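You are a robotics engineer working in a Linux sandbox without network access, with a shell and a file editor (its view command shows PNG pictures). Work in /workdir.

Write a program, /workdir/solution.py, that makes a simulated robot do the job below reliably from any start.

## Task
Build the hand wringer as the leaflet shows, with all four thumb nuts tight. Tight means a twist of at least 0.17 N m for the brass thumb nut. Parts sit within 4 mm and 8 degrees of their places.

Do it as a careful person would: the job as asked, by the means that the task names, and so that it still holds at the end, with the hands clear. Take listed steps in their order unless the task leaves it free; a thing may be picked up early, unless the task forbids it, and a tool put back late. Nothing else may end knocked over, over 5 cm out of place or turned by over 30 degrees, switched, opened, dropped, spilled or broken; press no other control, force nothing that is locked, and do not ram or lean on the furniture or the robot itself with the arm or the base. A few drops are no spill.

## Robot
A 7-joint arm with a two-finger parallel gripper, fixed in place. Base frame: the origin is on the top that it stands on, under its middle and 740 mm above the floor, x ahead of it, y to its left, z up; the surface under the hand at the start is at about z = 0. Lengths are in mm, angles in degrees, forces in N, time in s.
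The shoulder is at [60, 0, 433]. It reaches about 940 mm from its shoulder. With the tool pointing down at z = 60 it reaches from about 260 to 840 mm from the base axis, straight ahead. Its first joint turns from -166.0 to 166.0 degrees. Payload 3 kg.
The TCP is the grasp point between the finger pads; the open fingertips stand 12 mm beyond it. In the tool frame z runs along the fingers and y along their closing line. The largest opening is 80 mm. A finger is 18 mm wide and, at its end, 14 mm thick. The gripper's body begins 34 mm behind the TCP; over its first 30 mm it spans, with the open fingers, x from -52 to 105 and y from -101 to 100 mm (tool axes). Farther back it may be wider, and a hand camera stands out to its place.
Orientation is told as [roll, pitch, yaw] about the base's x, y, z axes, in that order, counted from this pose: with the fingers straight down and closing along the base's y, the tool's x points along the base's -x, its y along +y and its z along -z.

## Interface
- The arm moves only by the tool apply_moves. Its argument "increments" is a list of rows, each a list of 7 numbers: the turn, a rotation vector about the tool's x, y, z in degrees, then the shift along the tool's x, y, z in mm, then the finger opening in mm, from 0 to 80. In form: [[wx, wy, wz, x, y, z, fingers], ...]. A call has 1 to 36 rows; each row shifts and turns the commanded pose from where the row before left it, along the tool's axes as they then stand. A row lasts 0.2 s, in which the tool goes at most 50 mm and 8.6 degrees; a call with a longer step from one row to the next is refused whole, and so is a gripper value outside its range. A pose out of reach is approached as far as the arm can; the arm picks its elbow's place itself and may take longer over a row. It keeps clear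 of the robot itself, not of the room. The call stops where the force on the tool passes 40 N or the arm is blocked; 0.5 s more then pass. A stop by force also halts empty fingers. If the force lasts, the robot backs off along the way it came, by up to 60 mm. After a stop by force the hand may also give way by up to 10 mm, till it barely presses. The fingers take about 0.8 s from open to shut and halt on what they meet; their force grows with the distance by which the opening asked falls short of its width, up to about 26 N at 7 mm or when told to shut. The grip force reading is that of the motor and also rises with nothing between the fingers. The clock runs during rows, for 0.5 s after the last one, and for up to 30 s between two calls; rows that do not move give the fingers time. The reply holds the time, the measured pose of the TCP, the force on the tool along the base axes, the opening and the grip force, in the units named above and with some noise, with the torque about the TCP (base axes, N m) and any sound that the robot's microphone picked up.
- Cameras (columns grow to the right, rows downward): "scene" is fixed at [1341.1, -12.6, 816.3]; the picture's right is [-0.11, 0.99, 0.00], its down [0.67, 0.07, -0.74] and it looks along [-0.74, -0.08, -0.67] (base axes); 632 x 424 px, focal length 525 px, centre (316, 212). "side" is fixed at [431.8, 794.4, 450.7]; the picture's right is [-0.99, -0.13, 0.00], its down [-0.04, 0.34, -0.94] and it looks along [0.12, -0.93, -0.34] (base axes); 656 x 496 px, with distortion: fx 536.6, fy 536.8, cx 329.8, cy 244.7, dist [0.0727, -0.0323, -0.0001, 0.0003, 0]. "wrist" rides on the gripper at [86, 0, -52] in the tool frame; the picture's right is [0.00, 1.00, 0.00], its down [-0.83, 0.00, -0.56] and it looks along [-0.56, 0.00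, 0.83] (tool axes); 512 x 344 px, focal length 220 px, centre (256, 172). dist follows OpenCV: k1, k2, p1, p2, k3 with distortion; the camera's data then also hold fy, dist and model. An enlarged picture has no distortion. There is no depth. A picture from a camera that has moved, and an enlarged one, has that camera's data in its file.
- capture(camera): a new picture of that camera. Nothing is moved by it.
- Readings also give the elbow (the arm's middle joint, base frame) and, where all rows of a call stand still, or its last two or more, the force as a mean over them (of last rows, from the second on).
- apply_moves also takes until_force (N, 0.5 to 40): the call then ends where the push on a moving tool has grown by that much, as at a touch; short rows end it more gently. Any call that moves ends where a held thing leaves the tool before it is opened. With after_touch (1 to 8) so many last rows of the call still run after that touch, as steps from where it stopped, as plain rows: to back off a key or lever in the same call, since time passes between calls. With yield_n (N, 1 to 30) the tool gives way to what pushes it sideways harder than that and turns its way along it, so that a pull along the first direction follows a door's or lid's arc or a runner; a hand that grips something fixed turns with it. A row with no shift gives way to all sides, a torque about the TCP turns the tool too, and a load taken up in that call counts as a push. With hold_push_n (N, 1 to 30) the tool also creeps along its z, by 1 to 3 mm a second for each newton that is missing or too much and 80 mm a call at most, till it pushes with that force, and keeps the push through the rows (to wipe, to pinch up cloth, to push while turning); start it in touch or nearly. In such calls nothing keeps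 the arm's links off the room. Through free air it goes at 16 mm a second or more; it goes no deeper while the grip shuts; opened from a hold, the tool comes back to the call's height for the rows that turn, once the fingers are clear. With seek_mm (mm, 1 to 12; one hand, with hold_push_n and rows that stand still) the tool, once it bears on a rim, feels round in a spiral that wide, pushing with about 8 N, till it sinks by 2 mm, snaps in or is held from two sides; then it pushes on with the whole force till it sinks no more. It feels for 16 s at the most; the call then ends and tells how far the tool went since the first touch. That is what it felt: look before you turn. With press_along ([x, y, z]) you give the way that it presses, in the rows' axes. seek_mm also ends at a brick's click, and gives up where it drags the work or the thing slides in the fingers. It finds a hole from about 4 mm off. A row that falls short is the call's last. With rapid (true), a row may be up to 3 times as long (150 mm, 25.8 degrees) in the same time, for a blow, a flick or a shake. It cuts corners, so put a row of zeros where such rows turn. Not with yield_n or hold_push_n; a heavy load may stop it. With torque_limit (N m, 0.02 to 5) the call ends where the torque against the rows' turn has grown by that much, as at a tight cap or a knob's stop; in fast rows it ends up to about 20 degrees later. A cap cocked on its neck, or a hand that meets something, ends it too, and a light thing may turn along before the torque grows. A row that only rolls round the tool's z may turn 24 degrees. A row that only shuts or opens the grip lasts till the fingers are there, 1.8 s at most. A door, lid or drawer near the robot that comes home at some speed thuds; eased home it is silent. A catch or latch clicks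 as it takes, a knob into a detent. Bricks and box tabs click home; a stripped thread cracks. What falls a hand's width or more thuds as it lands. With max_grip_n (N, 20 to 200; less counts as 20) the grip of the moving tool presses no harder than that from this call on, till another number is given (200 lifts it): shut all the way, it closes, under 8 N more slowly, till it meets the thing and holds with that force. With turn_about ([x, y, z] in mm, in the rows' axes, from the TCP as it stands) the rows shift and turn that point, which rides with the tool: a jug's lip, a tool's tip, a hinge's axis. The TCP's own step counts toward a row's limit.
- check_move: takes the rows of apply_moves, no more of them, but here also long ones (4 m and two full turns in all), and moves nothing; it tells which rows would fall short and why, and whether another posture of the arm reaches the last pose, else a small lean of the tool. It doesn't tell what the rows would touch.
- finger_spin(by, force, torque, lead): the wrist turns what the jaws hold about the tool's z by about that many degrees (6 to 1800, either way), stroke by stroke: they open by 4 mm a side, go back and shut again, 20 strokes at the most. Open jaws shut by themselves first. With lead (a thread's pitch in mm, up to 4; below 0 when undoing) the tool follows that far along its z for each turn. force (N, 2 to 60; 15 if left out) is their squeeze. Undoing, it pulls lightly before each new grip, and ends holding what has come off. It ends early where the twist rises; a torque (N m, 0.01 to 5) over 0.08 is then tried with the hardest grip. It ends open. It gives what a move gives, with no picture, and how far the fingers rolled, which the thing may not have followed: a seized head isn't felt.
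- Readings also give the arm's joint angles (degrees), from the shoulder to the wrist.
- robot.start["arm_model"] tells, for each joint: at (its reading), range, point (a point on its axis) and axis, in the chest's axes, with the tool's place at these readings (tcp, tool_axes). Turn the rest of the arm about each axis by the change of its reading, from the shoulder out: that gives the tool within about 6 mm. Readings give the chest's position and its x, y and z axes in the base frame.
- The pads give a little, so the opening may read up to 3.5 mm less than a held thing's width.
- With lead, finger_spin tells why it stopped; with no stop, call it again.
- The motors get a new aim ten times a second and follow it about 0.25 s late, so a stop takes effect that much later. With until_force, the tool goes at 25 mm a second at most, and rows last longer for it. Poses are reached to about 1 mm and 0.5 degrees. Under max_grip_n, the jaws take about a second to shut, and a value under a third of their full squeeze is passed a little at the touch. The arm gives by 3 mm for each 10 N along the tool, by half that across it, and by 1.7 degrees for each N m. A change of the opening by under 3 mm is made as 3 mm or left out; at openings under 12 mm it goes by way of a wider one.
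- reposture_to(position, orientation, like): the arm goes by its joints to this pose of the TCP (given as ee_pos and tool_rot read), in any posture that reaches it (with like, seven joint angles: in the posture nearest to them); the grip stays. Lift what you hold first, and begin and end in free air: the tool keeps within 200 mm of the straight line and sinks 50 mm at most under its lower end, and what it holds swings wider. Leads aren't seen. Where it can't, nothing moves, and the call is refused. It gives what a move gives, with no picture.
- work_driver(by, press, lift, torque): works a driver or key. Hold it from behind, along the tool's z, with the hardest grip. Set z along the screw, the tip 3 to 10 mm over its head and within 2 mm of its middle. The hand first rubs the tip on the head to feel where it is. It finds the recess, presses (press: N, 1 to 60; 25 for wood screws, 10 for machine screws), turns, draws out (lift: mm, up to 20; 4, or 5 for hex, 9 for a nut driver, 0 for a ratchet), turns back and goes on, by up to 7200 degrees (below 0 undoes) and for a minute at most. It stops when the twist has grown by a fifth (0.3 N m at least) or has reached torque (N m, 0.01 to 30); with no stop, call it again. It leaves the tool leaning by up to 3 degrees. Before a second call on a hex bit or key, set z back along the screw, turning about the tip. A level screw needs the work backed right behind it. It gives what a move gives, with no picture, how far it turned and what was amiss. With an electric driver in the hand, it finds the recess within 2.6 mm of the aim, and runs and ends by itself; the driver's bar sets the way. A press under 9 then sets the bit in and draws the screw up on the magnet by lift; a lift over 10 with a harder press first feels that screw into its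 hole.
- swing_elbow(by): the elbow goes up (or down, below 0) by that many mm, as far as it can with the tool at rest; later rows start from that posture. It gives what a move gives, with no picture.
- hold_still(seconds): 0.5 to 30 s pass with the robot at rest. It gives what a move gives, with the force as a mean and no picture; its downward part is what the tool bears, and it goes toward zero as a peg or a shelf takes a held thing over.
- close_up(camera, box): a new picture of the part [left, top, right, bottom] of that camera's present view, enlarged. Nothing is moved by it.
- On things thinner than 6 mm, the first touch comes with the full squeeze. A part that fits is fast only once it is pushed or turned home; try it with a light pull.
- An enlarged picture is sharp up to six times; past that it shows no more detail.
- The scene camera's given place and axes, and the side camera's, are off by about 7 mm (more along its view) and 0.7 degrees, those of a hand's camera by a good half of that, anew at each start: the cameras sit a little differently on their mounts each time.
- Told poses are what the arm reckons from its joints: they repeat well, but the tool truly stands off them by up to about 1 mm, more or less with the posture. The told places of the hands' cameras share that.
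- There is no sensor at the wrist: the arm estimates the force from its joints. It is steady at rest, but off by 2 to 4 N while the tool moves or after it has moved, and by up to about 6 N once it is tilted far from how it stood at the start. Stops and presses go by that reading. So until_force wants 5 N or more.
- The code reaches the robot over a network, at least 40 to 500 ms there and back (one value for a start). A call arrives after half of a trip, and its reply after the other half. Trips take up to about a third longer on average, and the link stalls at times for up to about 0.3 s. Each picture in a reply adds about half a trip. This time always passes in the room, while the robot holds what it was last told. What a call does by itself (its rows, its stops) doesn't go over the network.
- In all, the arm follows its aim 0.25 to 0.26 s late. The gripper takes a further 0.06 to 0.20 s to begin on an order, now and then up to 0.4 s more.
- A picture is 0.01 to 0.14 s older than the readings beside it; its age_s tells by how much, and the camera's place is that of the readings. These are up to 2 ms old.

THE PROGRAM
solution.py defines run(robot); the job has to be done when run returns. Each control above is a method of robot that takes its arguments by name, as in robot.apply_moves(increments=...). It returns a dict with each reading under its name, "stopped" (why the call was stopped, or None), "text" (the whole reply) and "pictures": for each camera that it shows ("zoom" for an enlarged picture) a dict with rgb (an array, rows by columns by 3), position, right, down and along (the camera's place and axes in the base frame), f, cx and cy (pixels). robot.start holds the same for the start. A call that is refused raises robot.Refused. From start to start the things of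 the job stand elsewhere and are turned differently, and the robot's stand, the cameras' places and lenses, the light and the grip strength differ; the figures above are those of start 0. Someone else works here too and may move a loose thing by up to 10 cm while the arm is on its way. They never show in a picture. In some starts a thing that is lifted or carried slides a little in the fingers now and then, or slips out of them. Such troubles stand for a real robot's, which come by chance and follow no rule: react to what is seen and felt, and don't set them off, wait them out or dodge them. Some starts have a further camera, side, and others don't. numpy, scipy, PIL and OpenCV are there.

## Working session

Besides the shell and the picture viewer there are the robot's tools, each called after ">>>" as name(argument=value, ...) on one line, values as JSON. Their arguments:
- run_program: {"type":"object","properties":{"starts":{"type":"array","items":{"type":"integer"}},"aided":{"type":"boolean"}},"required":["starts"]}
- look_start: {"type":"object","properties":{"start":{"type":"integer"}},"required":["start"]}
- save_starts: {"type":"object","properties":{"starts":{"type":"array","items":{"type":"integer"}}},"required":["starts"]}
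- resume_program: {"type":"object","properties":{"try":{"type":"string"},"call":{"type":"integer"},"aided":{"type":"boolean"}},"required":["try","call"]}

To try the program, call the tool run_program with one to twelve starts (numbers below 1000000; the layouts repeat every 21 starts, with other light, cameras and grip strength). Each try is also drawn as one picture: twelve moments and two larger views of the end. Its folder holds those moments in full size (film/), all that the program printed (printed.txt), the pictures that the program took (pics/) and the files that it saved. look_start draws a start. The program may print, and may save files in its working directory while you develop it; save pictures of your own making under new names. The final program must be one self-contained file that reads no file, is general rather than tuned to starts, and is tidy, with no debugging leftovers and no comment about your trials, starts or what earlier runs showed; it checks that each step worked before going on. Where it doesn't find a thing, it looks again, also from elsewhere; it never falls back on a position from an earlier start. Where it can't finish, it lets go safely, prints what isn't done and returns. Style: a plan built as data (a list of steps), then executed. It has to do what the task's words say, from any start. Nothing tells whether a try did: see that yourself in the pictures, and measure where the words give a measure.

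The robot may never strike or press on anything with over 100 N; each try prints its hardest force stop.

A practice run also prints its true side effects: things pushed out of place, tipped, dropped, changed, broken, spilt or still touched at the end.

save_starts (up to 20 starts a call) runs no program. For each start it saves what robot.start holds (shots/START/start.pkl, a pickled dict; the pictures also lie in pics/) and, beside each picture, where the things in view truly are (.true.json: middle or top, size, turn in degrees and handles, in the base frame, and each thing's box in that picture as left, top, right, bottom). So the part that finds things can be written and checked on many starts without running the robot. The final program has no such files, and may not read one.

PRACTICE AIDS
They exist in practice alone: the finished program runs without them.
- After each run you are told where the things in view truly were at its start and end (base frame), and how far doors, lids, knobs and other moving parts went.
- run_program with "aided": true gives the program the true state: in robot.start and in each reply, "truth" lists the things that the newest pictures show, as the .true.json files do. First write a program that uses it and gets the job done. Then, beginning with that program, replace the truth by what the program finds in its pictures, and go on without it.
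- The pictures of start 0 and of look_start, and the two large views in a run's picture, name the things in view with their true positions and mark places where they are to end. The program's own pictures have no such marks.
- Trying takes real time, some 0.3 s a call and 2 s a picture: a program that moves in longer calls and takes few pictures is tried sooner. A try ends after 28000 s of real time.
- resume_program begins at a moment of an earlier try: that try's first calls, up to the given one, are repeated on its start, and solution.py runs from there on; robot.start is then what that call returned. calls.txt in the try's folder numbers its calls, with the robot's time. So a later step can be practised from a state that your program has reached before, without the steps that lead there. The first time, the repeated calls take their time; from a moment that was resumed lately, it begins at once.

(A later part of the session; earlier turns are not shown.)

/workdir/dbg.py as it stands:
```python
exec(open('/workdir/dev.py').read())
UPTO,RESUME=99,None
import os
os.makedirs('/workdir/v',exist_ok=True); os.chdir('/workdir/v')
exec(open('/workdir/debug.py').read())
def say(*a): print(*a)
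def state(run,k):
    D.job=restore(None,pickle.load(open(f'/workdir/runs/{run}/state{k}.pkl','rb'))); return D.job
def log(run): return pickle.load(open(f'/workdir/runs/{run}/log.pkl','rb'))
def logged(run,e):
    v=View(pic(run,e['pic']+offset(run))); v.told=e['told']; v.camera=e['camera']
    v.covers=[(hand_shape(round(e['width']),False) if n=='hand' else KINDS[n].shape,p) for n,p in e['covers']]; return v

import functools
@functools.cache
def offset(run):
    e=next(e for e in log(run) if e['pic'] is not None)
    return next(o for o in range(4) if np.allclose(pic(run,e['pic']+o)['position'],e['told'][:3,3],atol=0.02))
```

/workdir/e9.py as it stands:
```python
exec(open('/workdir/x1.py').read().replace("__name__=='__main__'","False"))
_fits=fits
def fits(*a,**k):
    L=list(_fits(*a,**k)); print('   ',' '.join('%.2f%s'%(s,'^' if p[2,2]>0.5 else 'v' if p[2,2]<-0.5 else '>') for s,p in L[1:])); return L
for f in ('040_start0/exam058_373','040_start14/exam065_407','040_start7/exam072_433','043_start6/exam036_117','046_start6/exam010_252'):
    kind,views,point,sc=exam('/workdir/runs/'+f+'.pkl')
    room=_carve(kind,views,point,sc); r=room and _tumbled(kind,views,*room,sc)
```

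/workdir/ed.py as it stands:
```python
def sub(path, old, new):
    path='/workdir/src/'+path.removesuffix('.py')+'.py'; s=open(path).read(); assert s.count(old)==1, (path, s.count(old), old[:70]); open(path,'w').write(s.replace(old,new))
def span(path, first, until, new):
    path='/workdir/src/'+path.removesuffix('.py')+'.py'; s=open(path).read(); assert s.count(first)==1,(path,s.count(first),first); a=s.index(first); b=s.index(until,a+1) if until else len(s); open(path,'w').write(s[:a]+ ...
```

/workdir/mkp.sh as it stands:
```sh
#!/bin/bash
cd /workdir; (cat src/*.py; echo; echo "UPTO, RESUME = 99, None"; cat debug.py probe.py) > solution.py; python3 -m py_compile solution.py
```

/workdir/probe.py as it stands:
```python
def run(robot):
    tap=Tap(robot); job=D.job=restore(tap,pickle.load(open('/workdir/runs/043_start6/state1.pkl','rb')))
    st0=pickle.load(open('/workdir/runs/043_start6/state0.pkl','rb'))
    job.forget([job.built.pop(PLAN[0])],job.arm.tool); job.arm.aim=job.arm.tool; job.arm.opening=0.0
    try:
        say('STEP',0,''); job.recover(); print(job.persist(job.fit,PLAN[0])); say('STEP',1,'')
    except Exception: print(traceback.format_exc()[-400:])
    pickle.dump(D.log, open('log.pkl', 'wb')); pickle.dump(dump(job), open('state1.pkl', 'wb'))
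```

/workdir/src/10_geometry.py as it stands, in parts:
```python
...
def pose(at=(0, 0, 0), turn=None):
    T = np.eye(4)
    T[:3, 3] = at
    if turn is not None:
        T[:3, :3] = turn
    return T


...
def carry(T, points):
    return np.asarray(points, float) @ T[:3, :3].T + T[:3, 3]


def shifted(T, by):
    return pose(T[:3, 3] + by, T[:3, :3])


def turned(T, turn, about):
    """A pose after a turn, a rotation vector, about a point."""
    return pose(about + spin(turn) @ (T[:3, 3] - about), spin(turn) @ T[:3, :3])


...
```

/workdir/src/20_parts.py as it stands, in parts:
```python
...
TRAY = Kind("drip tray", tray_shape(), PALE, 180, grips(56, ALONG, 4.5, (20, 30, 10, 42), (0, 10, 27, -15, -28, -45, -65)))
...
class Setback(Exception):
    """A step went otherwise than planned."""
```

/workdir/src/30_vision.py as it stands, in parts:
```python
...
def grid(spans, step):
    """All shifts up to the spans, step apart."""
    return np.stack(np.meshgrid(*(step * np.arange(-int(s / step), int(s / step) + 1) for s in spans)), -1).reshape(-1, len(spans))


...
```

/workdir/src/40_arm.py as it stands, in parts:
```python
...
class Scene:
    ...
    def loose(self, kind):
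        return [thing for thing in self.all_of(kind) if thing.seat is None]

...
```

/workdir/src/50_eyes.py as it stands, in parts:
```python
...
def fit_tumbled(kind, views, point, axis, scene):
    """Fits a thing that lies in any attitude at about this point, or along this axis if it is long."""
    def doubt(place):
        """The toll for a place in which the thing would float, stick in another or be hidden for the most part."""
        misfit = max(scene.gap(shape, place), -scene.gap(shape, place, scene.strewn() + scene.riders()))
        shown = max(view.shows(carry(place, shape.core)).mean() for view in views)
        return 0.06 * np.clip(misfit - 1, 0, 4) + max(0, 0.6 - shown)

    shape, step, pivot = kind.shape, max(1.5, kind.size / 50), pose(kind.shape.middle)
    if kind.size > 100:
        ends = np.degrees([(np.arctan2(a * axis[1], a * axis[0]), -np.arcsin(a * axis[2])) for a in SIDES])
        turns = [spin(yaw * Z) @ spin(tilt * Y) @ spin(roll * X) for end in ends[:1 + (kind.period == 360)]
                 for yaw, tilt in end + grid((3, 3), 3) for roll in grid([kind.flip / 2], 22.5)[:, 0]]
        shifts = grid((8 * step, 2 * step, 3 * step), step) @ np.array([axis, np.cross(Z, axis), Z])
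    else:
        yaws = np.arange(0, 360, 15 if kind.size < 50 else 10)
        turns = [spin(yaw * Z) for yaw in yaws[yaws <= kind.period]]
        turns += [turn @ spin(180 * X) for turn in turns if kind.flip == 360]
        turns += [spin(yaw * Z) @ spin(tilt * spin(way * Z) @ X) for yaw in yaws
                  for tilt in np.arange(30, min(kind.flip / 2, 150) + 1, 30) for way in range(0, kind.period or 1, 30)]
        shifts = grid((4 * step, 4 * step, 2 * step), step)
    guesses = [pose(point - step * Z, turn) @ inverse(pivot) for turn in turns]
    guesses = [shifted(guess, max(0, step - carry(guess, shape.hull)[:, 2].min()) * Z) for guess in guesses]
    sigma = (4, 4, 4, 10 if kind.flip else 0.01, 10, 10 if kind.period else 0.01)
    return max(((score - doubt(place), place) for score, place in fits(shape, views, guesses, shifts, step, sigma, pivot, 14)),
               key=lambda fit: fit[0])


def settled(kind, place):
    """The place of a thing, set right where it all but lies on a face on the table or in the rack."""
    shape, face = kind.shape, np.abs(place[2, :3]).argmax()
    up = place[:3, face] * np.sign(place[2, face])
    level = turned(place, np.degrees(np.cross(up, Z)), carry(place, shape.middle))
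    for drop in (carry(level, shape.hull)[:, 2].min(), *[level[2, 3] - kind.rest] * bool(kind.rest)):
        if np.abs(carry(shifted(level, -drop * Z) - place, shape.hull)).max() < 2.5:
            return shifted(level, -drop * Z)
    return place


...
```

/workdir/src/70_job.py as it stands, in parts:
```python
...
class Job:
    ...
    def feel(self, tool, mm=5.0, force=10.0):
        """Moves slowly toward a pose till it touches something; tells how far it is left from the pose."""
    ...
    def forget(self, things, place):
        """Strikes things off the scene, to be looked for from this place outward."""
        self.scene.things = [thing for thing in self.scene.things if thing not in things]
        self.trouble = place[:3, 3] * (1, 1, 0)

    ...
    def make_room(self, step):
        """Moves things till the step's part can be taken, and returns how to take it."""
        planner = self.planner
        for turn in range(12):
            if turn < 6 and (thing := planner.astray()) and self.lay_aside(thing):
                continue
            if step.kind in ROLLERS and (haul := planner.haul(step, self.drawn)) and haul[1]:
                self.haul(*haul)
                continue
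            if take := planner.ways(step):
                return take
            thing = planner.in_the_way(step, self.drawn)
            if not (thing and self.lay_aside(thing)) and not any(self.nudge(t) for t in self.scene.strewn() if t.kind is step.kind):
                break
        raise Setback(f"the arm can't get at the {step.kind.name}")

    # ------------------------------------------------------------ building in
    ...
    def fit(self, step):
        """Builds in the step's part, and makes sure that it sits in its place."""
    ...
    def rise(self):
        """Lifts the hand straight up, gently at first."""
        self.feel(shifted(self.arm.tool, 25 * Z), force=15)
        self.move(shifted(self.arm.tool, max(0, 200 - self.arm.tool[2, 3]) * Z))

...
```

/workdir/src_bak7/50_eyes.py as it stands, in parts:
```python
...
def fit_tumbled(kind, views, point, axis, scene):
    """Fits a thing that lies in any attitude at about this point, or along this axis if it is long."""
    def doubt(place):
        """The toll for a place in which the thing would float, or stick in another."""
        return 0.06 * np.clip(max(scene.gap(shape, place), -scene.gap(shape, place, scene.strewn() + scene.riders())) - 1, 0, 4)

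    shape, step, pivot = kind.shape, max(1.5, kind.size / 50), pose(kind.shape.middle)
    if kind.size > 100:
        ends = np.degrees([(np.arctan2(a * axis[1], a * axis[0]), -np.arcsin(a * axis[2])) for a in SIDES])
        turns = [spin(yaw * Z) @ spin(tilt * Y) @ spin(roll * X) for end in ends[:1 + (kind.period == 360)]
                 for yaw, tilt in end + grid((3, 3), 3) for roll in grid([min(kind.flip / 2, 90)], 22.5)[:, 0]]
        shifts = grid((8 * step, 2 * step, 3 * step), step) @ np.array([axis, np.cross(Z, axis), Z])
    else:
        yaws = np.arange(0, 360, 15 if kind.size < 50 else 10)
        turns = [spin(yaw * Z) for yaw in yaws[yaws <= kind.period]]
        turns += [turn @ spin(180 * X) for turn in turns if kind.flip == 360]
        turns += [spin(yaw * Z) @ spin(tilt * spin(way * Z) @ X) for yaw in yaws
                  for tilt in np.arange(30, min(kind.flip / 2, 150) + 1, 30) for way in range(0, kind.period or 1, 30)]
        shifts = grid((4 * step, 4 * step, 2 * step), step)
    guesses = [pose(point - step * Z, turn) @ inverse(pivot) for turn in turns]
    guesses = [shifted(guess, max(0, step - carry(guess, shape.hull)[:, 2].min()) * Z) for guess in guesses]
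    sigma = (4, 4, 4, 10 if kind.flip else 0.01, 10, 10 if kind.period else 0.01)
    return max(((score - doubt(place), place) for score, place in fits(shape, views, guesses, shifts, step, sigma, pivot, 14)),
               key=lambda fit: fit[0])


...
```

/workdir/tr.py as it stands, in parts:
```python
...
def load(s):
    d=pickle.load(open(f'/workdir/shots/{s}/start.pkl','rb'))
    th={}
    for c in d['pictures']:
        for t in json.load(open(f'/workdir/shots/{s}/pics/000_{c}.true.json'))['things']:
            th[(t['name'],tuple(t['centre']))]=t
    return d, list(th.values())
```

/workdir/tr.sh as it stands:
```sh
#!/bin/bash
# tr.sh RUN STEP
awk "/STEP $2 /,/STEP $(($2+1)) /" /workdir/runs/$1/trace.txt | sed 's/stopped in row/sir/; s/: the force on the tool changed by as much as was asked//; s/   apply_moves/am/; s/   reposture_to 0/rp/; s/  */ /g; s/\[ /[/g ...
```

```bash
cd /workdir; export OMP_NUM_THREADS=1 OPENBLAS_NUM_THREADS=1; cat > /tmp/ed8.py <<'E'
import sys; sys.path.insert(0,'/workdir')
from ed import *
sub('50_eyes','grid([kind.flip / 2], 22.5)','grid([min(kind.flip / 2, 90)], 22.5)')
span('50_eyes','    sigma = (4, 4, 4, 10 if kind.flip','def settled','''    score, place = best(guesses)
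    if kind is TRAY:  # upturned, it shows no edges that it would not show upright
        score_over, over = best([turned(place, 180 * place[:3, 0], carry(place, shape.middle))])
        return (score_over, over) if score_over > score + 0.18 else (score, place)
    return score, place


''')
sub('50_eyes','''    shape, step, pivot = kind.shape, max(1.5, kind.size / 50), pose(kind.shape.middle)
''','''    def best(guesses):
        sigma = (4, 4, 4, 10 if kind.flip else 0.01, 10, 10 if kind.period else 0.01)
        return max(((score - doubt(place), place) for score, place in fits(shape, views, guesses, shifts, step, sigma, pivot, 14)),
                   key=lambda fit: fit[0])

    shape, step, pivot = kind.shape, max(1.5, kind.size / 50), pose(kind.shape.middle)
''')
sub('70_job','''                break
        raise Setback(f"the arm can't get at the {step.kind.name}")''','''                break
        for thing in self.scene.loose(step.kind):
            self.forget([thing], thing.place)
        raise Setback(f"the arm can't get at the {step.kind.name}")''')
sub('70_job','''        self.feel(shifted(self.arm.tool, 25 * Z), force=15)
        if self.load and self.load.tries:''','''        if self.arm.tool[2, 3] < 250:
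            self.feel(shifted(self.arm.tool, 25 * Z), force=15)
        if self.load and self.load.tries:''')
E
python3 /tmp/ed8.py; python3 e9.py 2>&1 | cut -c1-90; python3 x1.py 046_start6/exam010_252 043_start6/exam036
```

```text
[0 s]     0.83^ 0.84^ 0.76^ 0.86^ 0.82^ 0.83^ 0.62^ 0.75^ 0.70^ 0.68^ 0.75^ 0.64^ 0.74^ 0.
[0 s]     0.84v 0.80v 0.83v
[0 s]     0.82^ 0.85^ 0.83^ 0.86^ 0.74^ 0.84^ 0.82^ 0.60^ 0.76^ 0.73^ 0.72^ 0.71^ 0.82^ 0.
[0 s]     0.95v 0.63v 0.86v 0.82v
[0 s]     0.83^ 0.82^ 0.79^ 0.83^ 0.80^ 0.72^ 0.67^ 0.69^ 0.71^ 0.82^ 0.62^ 0.81^ 0.76^ 0.
[0 s]     0.87v 0.74v 0.61v
[0 s]     0.58^ 0.57^ 0.59^ 0.56^ 0.59^ 0.56^ 0.59^ 0.57^ 0.57^ 0.55^ 0.58^ 0.58^ 0.58^ 0.
[0 s]     0.93v
[0 s]     0.57^ 0.68^ 0.84^ 0.84^ 0.45^ 0.56^ 0.59^ 0.49^ 0.48^ 0.84^ 0.46^ 0.42> 0.84^ 0.
[0 s]     0.88v 0.62v 0.88v 0.54v
6_010 drip tr 0.84 z48.8 d[18 11 11] up[ 0.4 -0.3 0.9] g1.1 3s
6_036 drip tr 0.88 z22.3 d[ -2 -2 -10] up[ 0.  0.1 -1. ] g1.8 4s
```

```bash
cd /workdir; sed -n '100,108p' runs/043_start6/calls.txt; ./tr.sh 043_start6 0 | grep -B6 -A1 "slipped" | cut -c1-140; ./mkp.sh
```

```text
100 191.2 s apply_moves
101 194.4 s apply_moves
102 196.2 s reposture_to
103 197.7 s apply_moves
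104 199.5 s apply_moves
105 201.5 s apply_moves
106 203.1 s reposture_to
107 204.4 s hold_still
108 204.8 s capture
[99] am 1 t189 [604.3 114.7 28.9] [0.2 20. -5.7] F [-0.2 -0.4 0.2] w 55.2 g 39.1 
[100] am 7 25 t191 [604.4 114.7 58.4] [0.2 20. -5.7] F [-0.5 -1.4 -2.7] w 55.2 g 39.0 
[101] am 11 t194 [604.6 114.5 214.4] [0.2 20. -5.6] F [0.2 -1.4 -2.1] w 55.2 g 38.9 
[102] rp t196 [518. -84.7 214.8] [0. 19.9 0.9] F [0.4 0. 0.2] w 55.2 g 38.9 
[103] am 3 t198 [518.5 -84.5 184.1] [0. 19.9 0.9] F [1. -0.6 0.4] w 55.2 g 38.5 
[104] am 5 t200 [516.9 -9.9 184.1] [-0.2 19.9 0.7] F [-0.1 -1.7 -0.5] w 24.2 g 0.0 sir 5: the held thing left the tool 
[104] SETBACK the drip tray has slipped out of the jaws
[105] am 6 15 t202 [516.6 -9.8 209.2] [-0.2 19.9 0.8] F [0.1 0. -1.6] w 0.0 g 30.3 
```

>>> resume_program(try="043_start6", call=108, aided=true)

```text
start 6: the program ran to its end; ended at 2663 s after 959 calls; force stops 0; side effects: none; picture: runs/047_start6/film.png
truly, at the start (base frame, mm): wringer frame middle [517.0, -85.0, 75.0], turned -179.0 degrees; drip tray middle [180.0, -123.0, 7.0], turned -80.0 degrees; crank roller middle [881.0, -106.0, 40.0], turned -99.0 degrees; top roller middle [815.0, -67.0, 40.0], turned -99.0 degrees; lower block middle [386.0, 32.0, 7.0], turned -163.0 degrees; upper block middle [441.0, 137.0, 11.0], turned 178.0 degrees; rubber buffer middle [181.0, 22.0, 8.0], turned 169.0 degrees; cheek yoke middle [317.0, -29.0, 5.0], turned -61.0 degrees; feed board middle [603.0, 114.0, 5.0], turned 174.0 degrees; lower block middle [335.0, 129.0, 7.0], turned 170.0 degrees; upper block middle [275.0, 94.0, 11.0], turned 175.0 degrees; rubber buffer middle [281.0, 24.0, 8.0], turned 174.0 degrees; cheek yoke middle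 [295.0, -94.0, 5.0], turned -100.0 degrees; feed board middle [640.0, 41.0, 5.0], turned -174.0 degrees; brass thumb nut middle [345.0, -267.0, 7.0], turned 168.0 degrees; brass thumb nut middle [263.0, -171.0, 7.0], turned 156.0 degrees
truly, at the end (base frame, mm): wringer frame middle [488.0, -77.0, 75.0], turned -171.0 degrees; drip tray middle [965.0, 58.0, 7.0], turned 161.0 degrees; crank roller middle [881.0, -106.0, 40.0], turned -99.0 degrees; top roller middle [815.0, -67.0, 40.0], turned -99.0 degrees; lower block middle [386.0, 32.0, 7.0], turned -163.0 degrees; upper block middle [441.0, 137.0, 11.0], turned 178.0 degrees; rubber buffer middle [181.0, 22.0, 8.0], turned 169.0 degrees; cheek yoke middle [317.0, -29.0, 5.0], turned -61.0 degrees; feed board middle [603.0, 114.0, 5.0], turned 174.0 degrees; lower block middle [335.0, 129.0, 7.0], turned 170.0 degrees; upper block middle [275.0, 94.0, 11.0], turned 175.0 degrees; rubber buffer middle [281.0, 24.0, 8.0], turned 174.0 degrees; cheek yoke middle [311.0, -194.0, 5.0], turned -44.0 degrees; feed board middle [640.0, 41.0, 5.0], turned -174.0 degrees; brass thumb nut middle [345.0, -267.0, 7.0], turned 168.0 degrees; brass thumb nut middle [263.0, -171.0, 7.0], turned 156.0 degrees
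[161 s] Setback: the frame is not to be seen.
[1026 s] Setback: the jaws have not closed on the drip tray.
[1038 s] Setback: the arm can't get at the drip tray.
[1048 s] Setback: the arm can't get at the drip tray.
[1058 s] Setback: the arm can't get at the drip tray.
[1068 s] Setback: the arm can't get at the drip tray.
[1078 s] Setback: the arm can't get at the drip tray.
[1088 s] Setback: the arm can't get at the drip tray.
[1098 s] Setback: the arm can't get at the drip tray.
[1108 s] Setback: the arm can't get at the drip tray.
[1108 s] False
```

```bash
cd /workdir; ls; wc -l src/*; cat mk.sh mkp.sh tr.sh; cat debug.py; cat probe.py
```

```text
__pycache__
ba1.py
c1.py
c2.py
dbg.py
debug.py
dev.py
e1.py
e2.py
e3.py
e4.py
e5.py
e6.py
e7.py
e8.py
e9.py
ed.py
f1.py
f2.py
f3.py
f4.py
f5.py
f6.py
f7.py
f8.py
geo.py
grid.py
kin.py
leaf.pkl
lib0.py
mk.sh
mkp.sh
mont.py
pics
probe.py
runs
s1.py
shots
showlog.py
solution.py
src
src_bak1
src_bak2
src_bak3
src_bak4
src_bak5
src_bak6
src_bak7
start0
t1.py
t2.py
t3.py
t4.py
t5.py
t6.py
t7.py
t8.py
t9.py
t_v.py
tmp_run.py
tr.py
tr.sh
v
x1.py
   254 src/10_geometry.py
   305 src/20_parts.py
   235 src/30_vision.py
   301 src/40_arm.py
   328 src/50_eyes.py
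   313 src/60_plan.py
   527 src/70_job.py
  2263 total
#!/bin/bash
# mk.sh UPTO [try k]
cd /workdir
if [ -n "$2" ]; then R="('$2', $3)"; python3 -c "import pickle;print('resume at call',pickle.load(open('runs/$2/state$3.pkl','rb'))['calls'])"; else R=None; fi
(cat src/*.py; echo; echo "UPTO, RESUME = $1, $R"; cat debug.py) > solution.py
python3 -m py_compile solution.py
#!/bin/bash
cd /workdir; (cat src/*.py; echo; echo "UPTO, RESUME = 99, None"; cat debug.py probe.py) > solution.py; python3 -m py_compile solution.py
#!/bin/bash
# tr.sh RUN STEP
awk "/STEP $2 /,/STEP $(($2+1)) /" /workdir/runs/$1/trace.txt | sed 's/stopped in row/sir/; s/: the force on the tool changed by as much as was asked//; s/   apply_moves/am/; s/   reposture_to 0/rp/; s/  */ /g; s/\[ /[/g' | cut -c1-175


# ================================================================ DEBUG (not in the final program)
import pickle, time, traceback, os, sys
np.set_printoptions(precision=2, suppress=True, linewidth=170)
KINDS = {k.name: k for k in (FRAME, RACK, LEAFLET, STAND, TRAY, LOWER_BLOCK, UPPER_BLOCK, CRANK_ROLLER, TOP_ROLLER, BUFFER, YOKE, NUT, BOARD)}
class D:
    calls = 0; truths = []; n = 0; log = []; job = None; pic = None; quiet = 0; f = None
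def say(*a):
    if D.f is None: D.f = open('trace.txt', 'w')
    print(f'[{D.calls}]', *a, file=D.f, flush=True)
class Tap:
    def __init__(s, robot): s.r = robot; s.start = robot.start; s.Refused = robot.Refused
    def __getattr__(s, name):
        fn = getattr(s.r, name)
        def call(**k):
            D.calls += 1
            r = fn(**k)
            if r.get('truth') and name in ('capture', 'close_up'): D.truths.append((D.calls, r['truth']))
            if name in ('capture', 'close_up'): D.pic = 0 if D.pic is None else D.pic + 1
            elif name != 'hold_still':
                say('  ', name, len(k.get('increments', ())), k.get('until_force', ''), 't%.0f' % r['t'], np.array(r['ee_pos']), np.array(r['tool_rot']), 'F', np.array(r['wrist_force']), 'w', r['width'], 'g', r['gripper_force'], 'q', np.array(r['joint angles']).round().astype(int), (r['stopped'] or '').split('; the commanded')[0], r['text'][r['text'].find('fingers rolled'):].replace('\n', ' ')[:40] if name == 'finger_spin' else '', ' '.join(l for l in r['text'].split('\n') if 'sound' in l.lower() or 'short' in l.lower()))
            return r
        return call
def dump(job):
    e, a = job.eyes, job.arm
    return dict(arm={k: v for k, v in vars(a).items() if k not in ('robot', 'reply')}, things=[(t.kind.name, t.place, t.seat) for t in job.scene.things],
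                eyes=dict(lens=e.lens, mount=e.mount, table=e.table), wide=dict(f=e.wide.f, centre=e.wide.centre, size=e.wide.size),
                job={k: v for k, v in vars(job).items() if k not in ('robot', 'arm', 'scene', 'eyes', 'planner', 'load', 'built')}, calls=D.calls,
                built={PLAN.index(s): job.scene.things.index(t) for s, t in job.built.items()})
def restore(robot, st):
    job = Job.__new__(Job); job.robot = robot; job.load = job.trouble = None; vars(job).update(st['job'])
    a = job.arm = Arm.__new__(Arm); vars(a).update(st['arm']); a.robot = robot; a.mid_roll = (a.low[6] + a.high[6]) / 2
    if robot is not None and 'ee_pos' in robot.start: a.read(robot.start, a.aim)
    job.scene = Scene(a, [Thing(KINDS[n], p, s) for n, p, s in st['things']])
    e = job.eyes = Eyes.__new__(Eyes); vars(e).update(st['eyes']); e.robot, e.arm, e.scene = robot, a, job.scene
    e.wide = View.__new__(View); vars(e.wide).update(st['wide'])
    job.built = {PLAN[k]: job.scene.things[i] for k, i in st.get('built', {}).items()}
    job.planner = Planner(a, job.scene); D.calls = st['calls']
    return job
_best_fit = best_fit
def overlay(view, shape, place, text):
    im = (255 * (np.ascontiguousarray(view.rgb[:, :, ::-1]) / 255.) ** 0.75).astype(np.uint8)
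    for u in view.outline(shape, inverse(view.camera) @ place)[1]: cv2.circle(im, tuple(int(v) for v in np.round(u * 16)), 10, (255, 0, 255), -1, cv2.LINE_AA, 4)
    cv2.putText(im, text, (4, 14), 0, 0.5, (0, 255, 255), 1); return im
def best_fit(shape, view, guesses, *a, **k):
    t0 = time.time(); score, place = _best_fit(shape, view, guesses, *a, **k); views = [view]
    name = next(n for n, kk in KINDS.items() if kk.shape is shape)
    g = guesses[len(guesses) // 2]; d = inverse(g) @ place
    say('fit', D.n, name, 'pic', D.pic, 'score %.2f' % score, 'at', place[:3, 3], 'yaw %.1f' % yaw_of(place), *(('up', place[2, :3]) if len(views) > 1 else ('d', d[:3, 3], spin_of(d))), '%.1fs' % (time.time() - t0))
    os.makedirs('fits', exist_ok=True); cv2.imwrite('fits/%03d.jpg' % D.n, np.hstack([overlay(v, shape, place, '%d %s %.2f' % (D.n, name, score)) for v in views]))
    if len(views) == 1:
        D.log.append(dict(args=(guesses, a, k), n=D.n, name=name, pic=D.pic, score=score, place=place, guess=g, told=view.told, camera=view.camera,
                      covers=[(next((n for n, kk in KINDS.items() if kk.shape is s), 'hand'), p) for s, p in view.covers], width=D.job.arm.width if D.job else 0,
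                      table=D.job.eyes.table if D.job else None))
    D.n += 1
    return score, place
_tumbled, _carve = fit_tumbled, carve
def carve(kind, views, point, scene):
    vs = [dict(rgb=v.rgb, f=v.f, centre=v.centre, camera=v.camera, table=v.table.astype(np.float16), width=D.job.arm.width, covers=[(next((n for n, kk in KINDS.items() if kk.shape is s), 'hand'), p) for s, p in v.covers]) for v in views]
    pickle.dump(dict(kind=kind.name, views=vs, point=point), open('exam%03d_%d.pkl' % (D.n, D.calls), 'wb'))
    r = _carve(kind, views, point, scene)
    if r is None: say('examine', kind.name, 'nothing at', point)
    return r
def fit_tumbled(kind, views, point, *a):
    t0 = time.time(); r = _tumbled(kind, views, point, *a)
    say('examine', D.n, kind.name, len(views), 'score %.2f' % r[0], carry(r[1], kind.shape.middle).round(1), 'up', r[1][2, :3], '%.0fs' % (time.time() - t0))
    for t in (D.truths[-1][1] if D.truths else []):
        if np.linalg.norm(np.array(t['centre']) - point) < 5 + kind.size / 4: say('   truth', t['name'], t['centre'], 'tilt', t.get('tilt'))
    os.makedirs('fits', exist_ok=True); cv2.imwrite('fits/%03d.jpg' % D.n, np.hstack([overlay(v, kind.shape, r[1], '%d %s %.2f' % (D.n, kind.name, r[0])) for v in views])); D.n += 1
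    return r
_cal = Eyes.calibrate
def cal(self, views):
    r = _cal(self, views); say('calibrate', len(views), 'share %.2f' % r, 'mount', self.mount[:3, 3], spin_of(self.mount), 'frame', self.scene.frame.place[:3, 3], yaw_of(self.scene.frame.place)); return r
Eyes.calibrate = cal
_init = Setback.__init__
def sb(self, *a): _init(self, *a); say('SETBACK', *a)
Setback.__init__ = sb
_seated = Eyes.seated
def seated(self, thing):
    r = _seated(self, thing); say('inspect', thing.kind.name, np.array(r)); return r
Eyes.seated = seated
def print(*a, **k):
    if 'file' in k: __builtins__['print'](*a, **k) if isinstance(__builtins__, dict) else __builtins__.print(*a, **k)
    else: sys.stdout.write('[%d s%s] %s\n' % (D.calls, getattr(D, 'k', ''), ' '.join(map(str, a))[:400]))
_run = run
def run(robot):
    tap = Tap(robot); t0 = time.time()
    try:
        if RESUME:
            job = D.job = restore(tap, pickle.load(open(f'/workdir/runs/{RESUME[0]}/state{RESUME[1]}.pkl', 'rb')))
        else:
            job = D.job = Job(tap)
            if not job.persist(job.orient): return
        for k in range(RESUME[1] if RESUME else 0, UPTO + 1):
            if k == len(PLAN): job.persist(job.finish); print('DONE'); break
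            pickle.dump(dump(job), open(f'state{k}.pkl', 'wb')); step = PLAN[k]; D.k = k
            if k == UPTO: break
            say('STEP', k, step, 'real %.0f' % (time.time() - t0))
            if not (job.persist(job.fit, step) and (not step.thread or job.persist(job.tighten, step))): print('GAVE UP'); job.persist(job.finish); break
    except Exception:
        say(traceback.format_exc()); print(traceback.format_exc()[-300:])
    finally:
        pickle.dump(D.log, open('log.pkl', 'wb')); pickle.dump(D.truths, open('truths.pkl', 'wb')); print('calls', D.calls, 'real %.0f' % (time.time() - t0))
def run(robot):
    tap=Tap(robot); job=D.job=restore(tap,pickle.load(open('/workdir/runs/043_start6/state1.pkl','rb')))
    st0=pickle.load(open('/workdir/runs/043_start6/state0.pkl','rb'))
    job.forget([job.built.pop(PLAN[0])],job.arm.tool); job.arm.aim=job.arm.tool; job.arm.opening=0.0
    try:
        say('STEP',0,''); job.recover(); print(job.persist(job.fit,PLAN[0])); say('STEP',1,'')
    except Exception: print(traceback.format_exc()[-400:])
    pickle.dump(D.log, open('log.pkl', 'wb')); pickle.dump(dump(job), open('state1.pkl', 'wb'))
```

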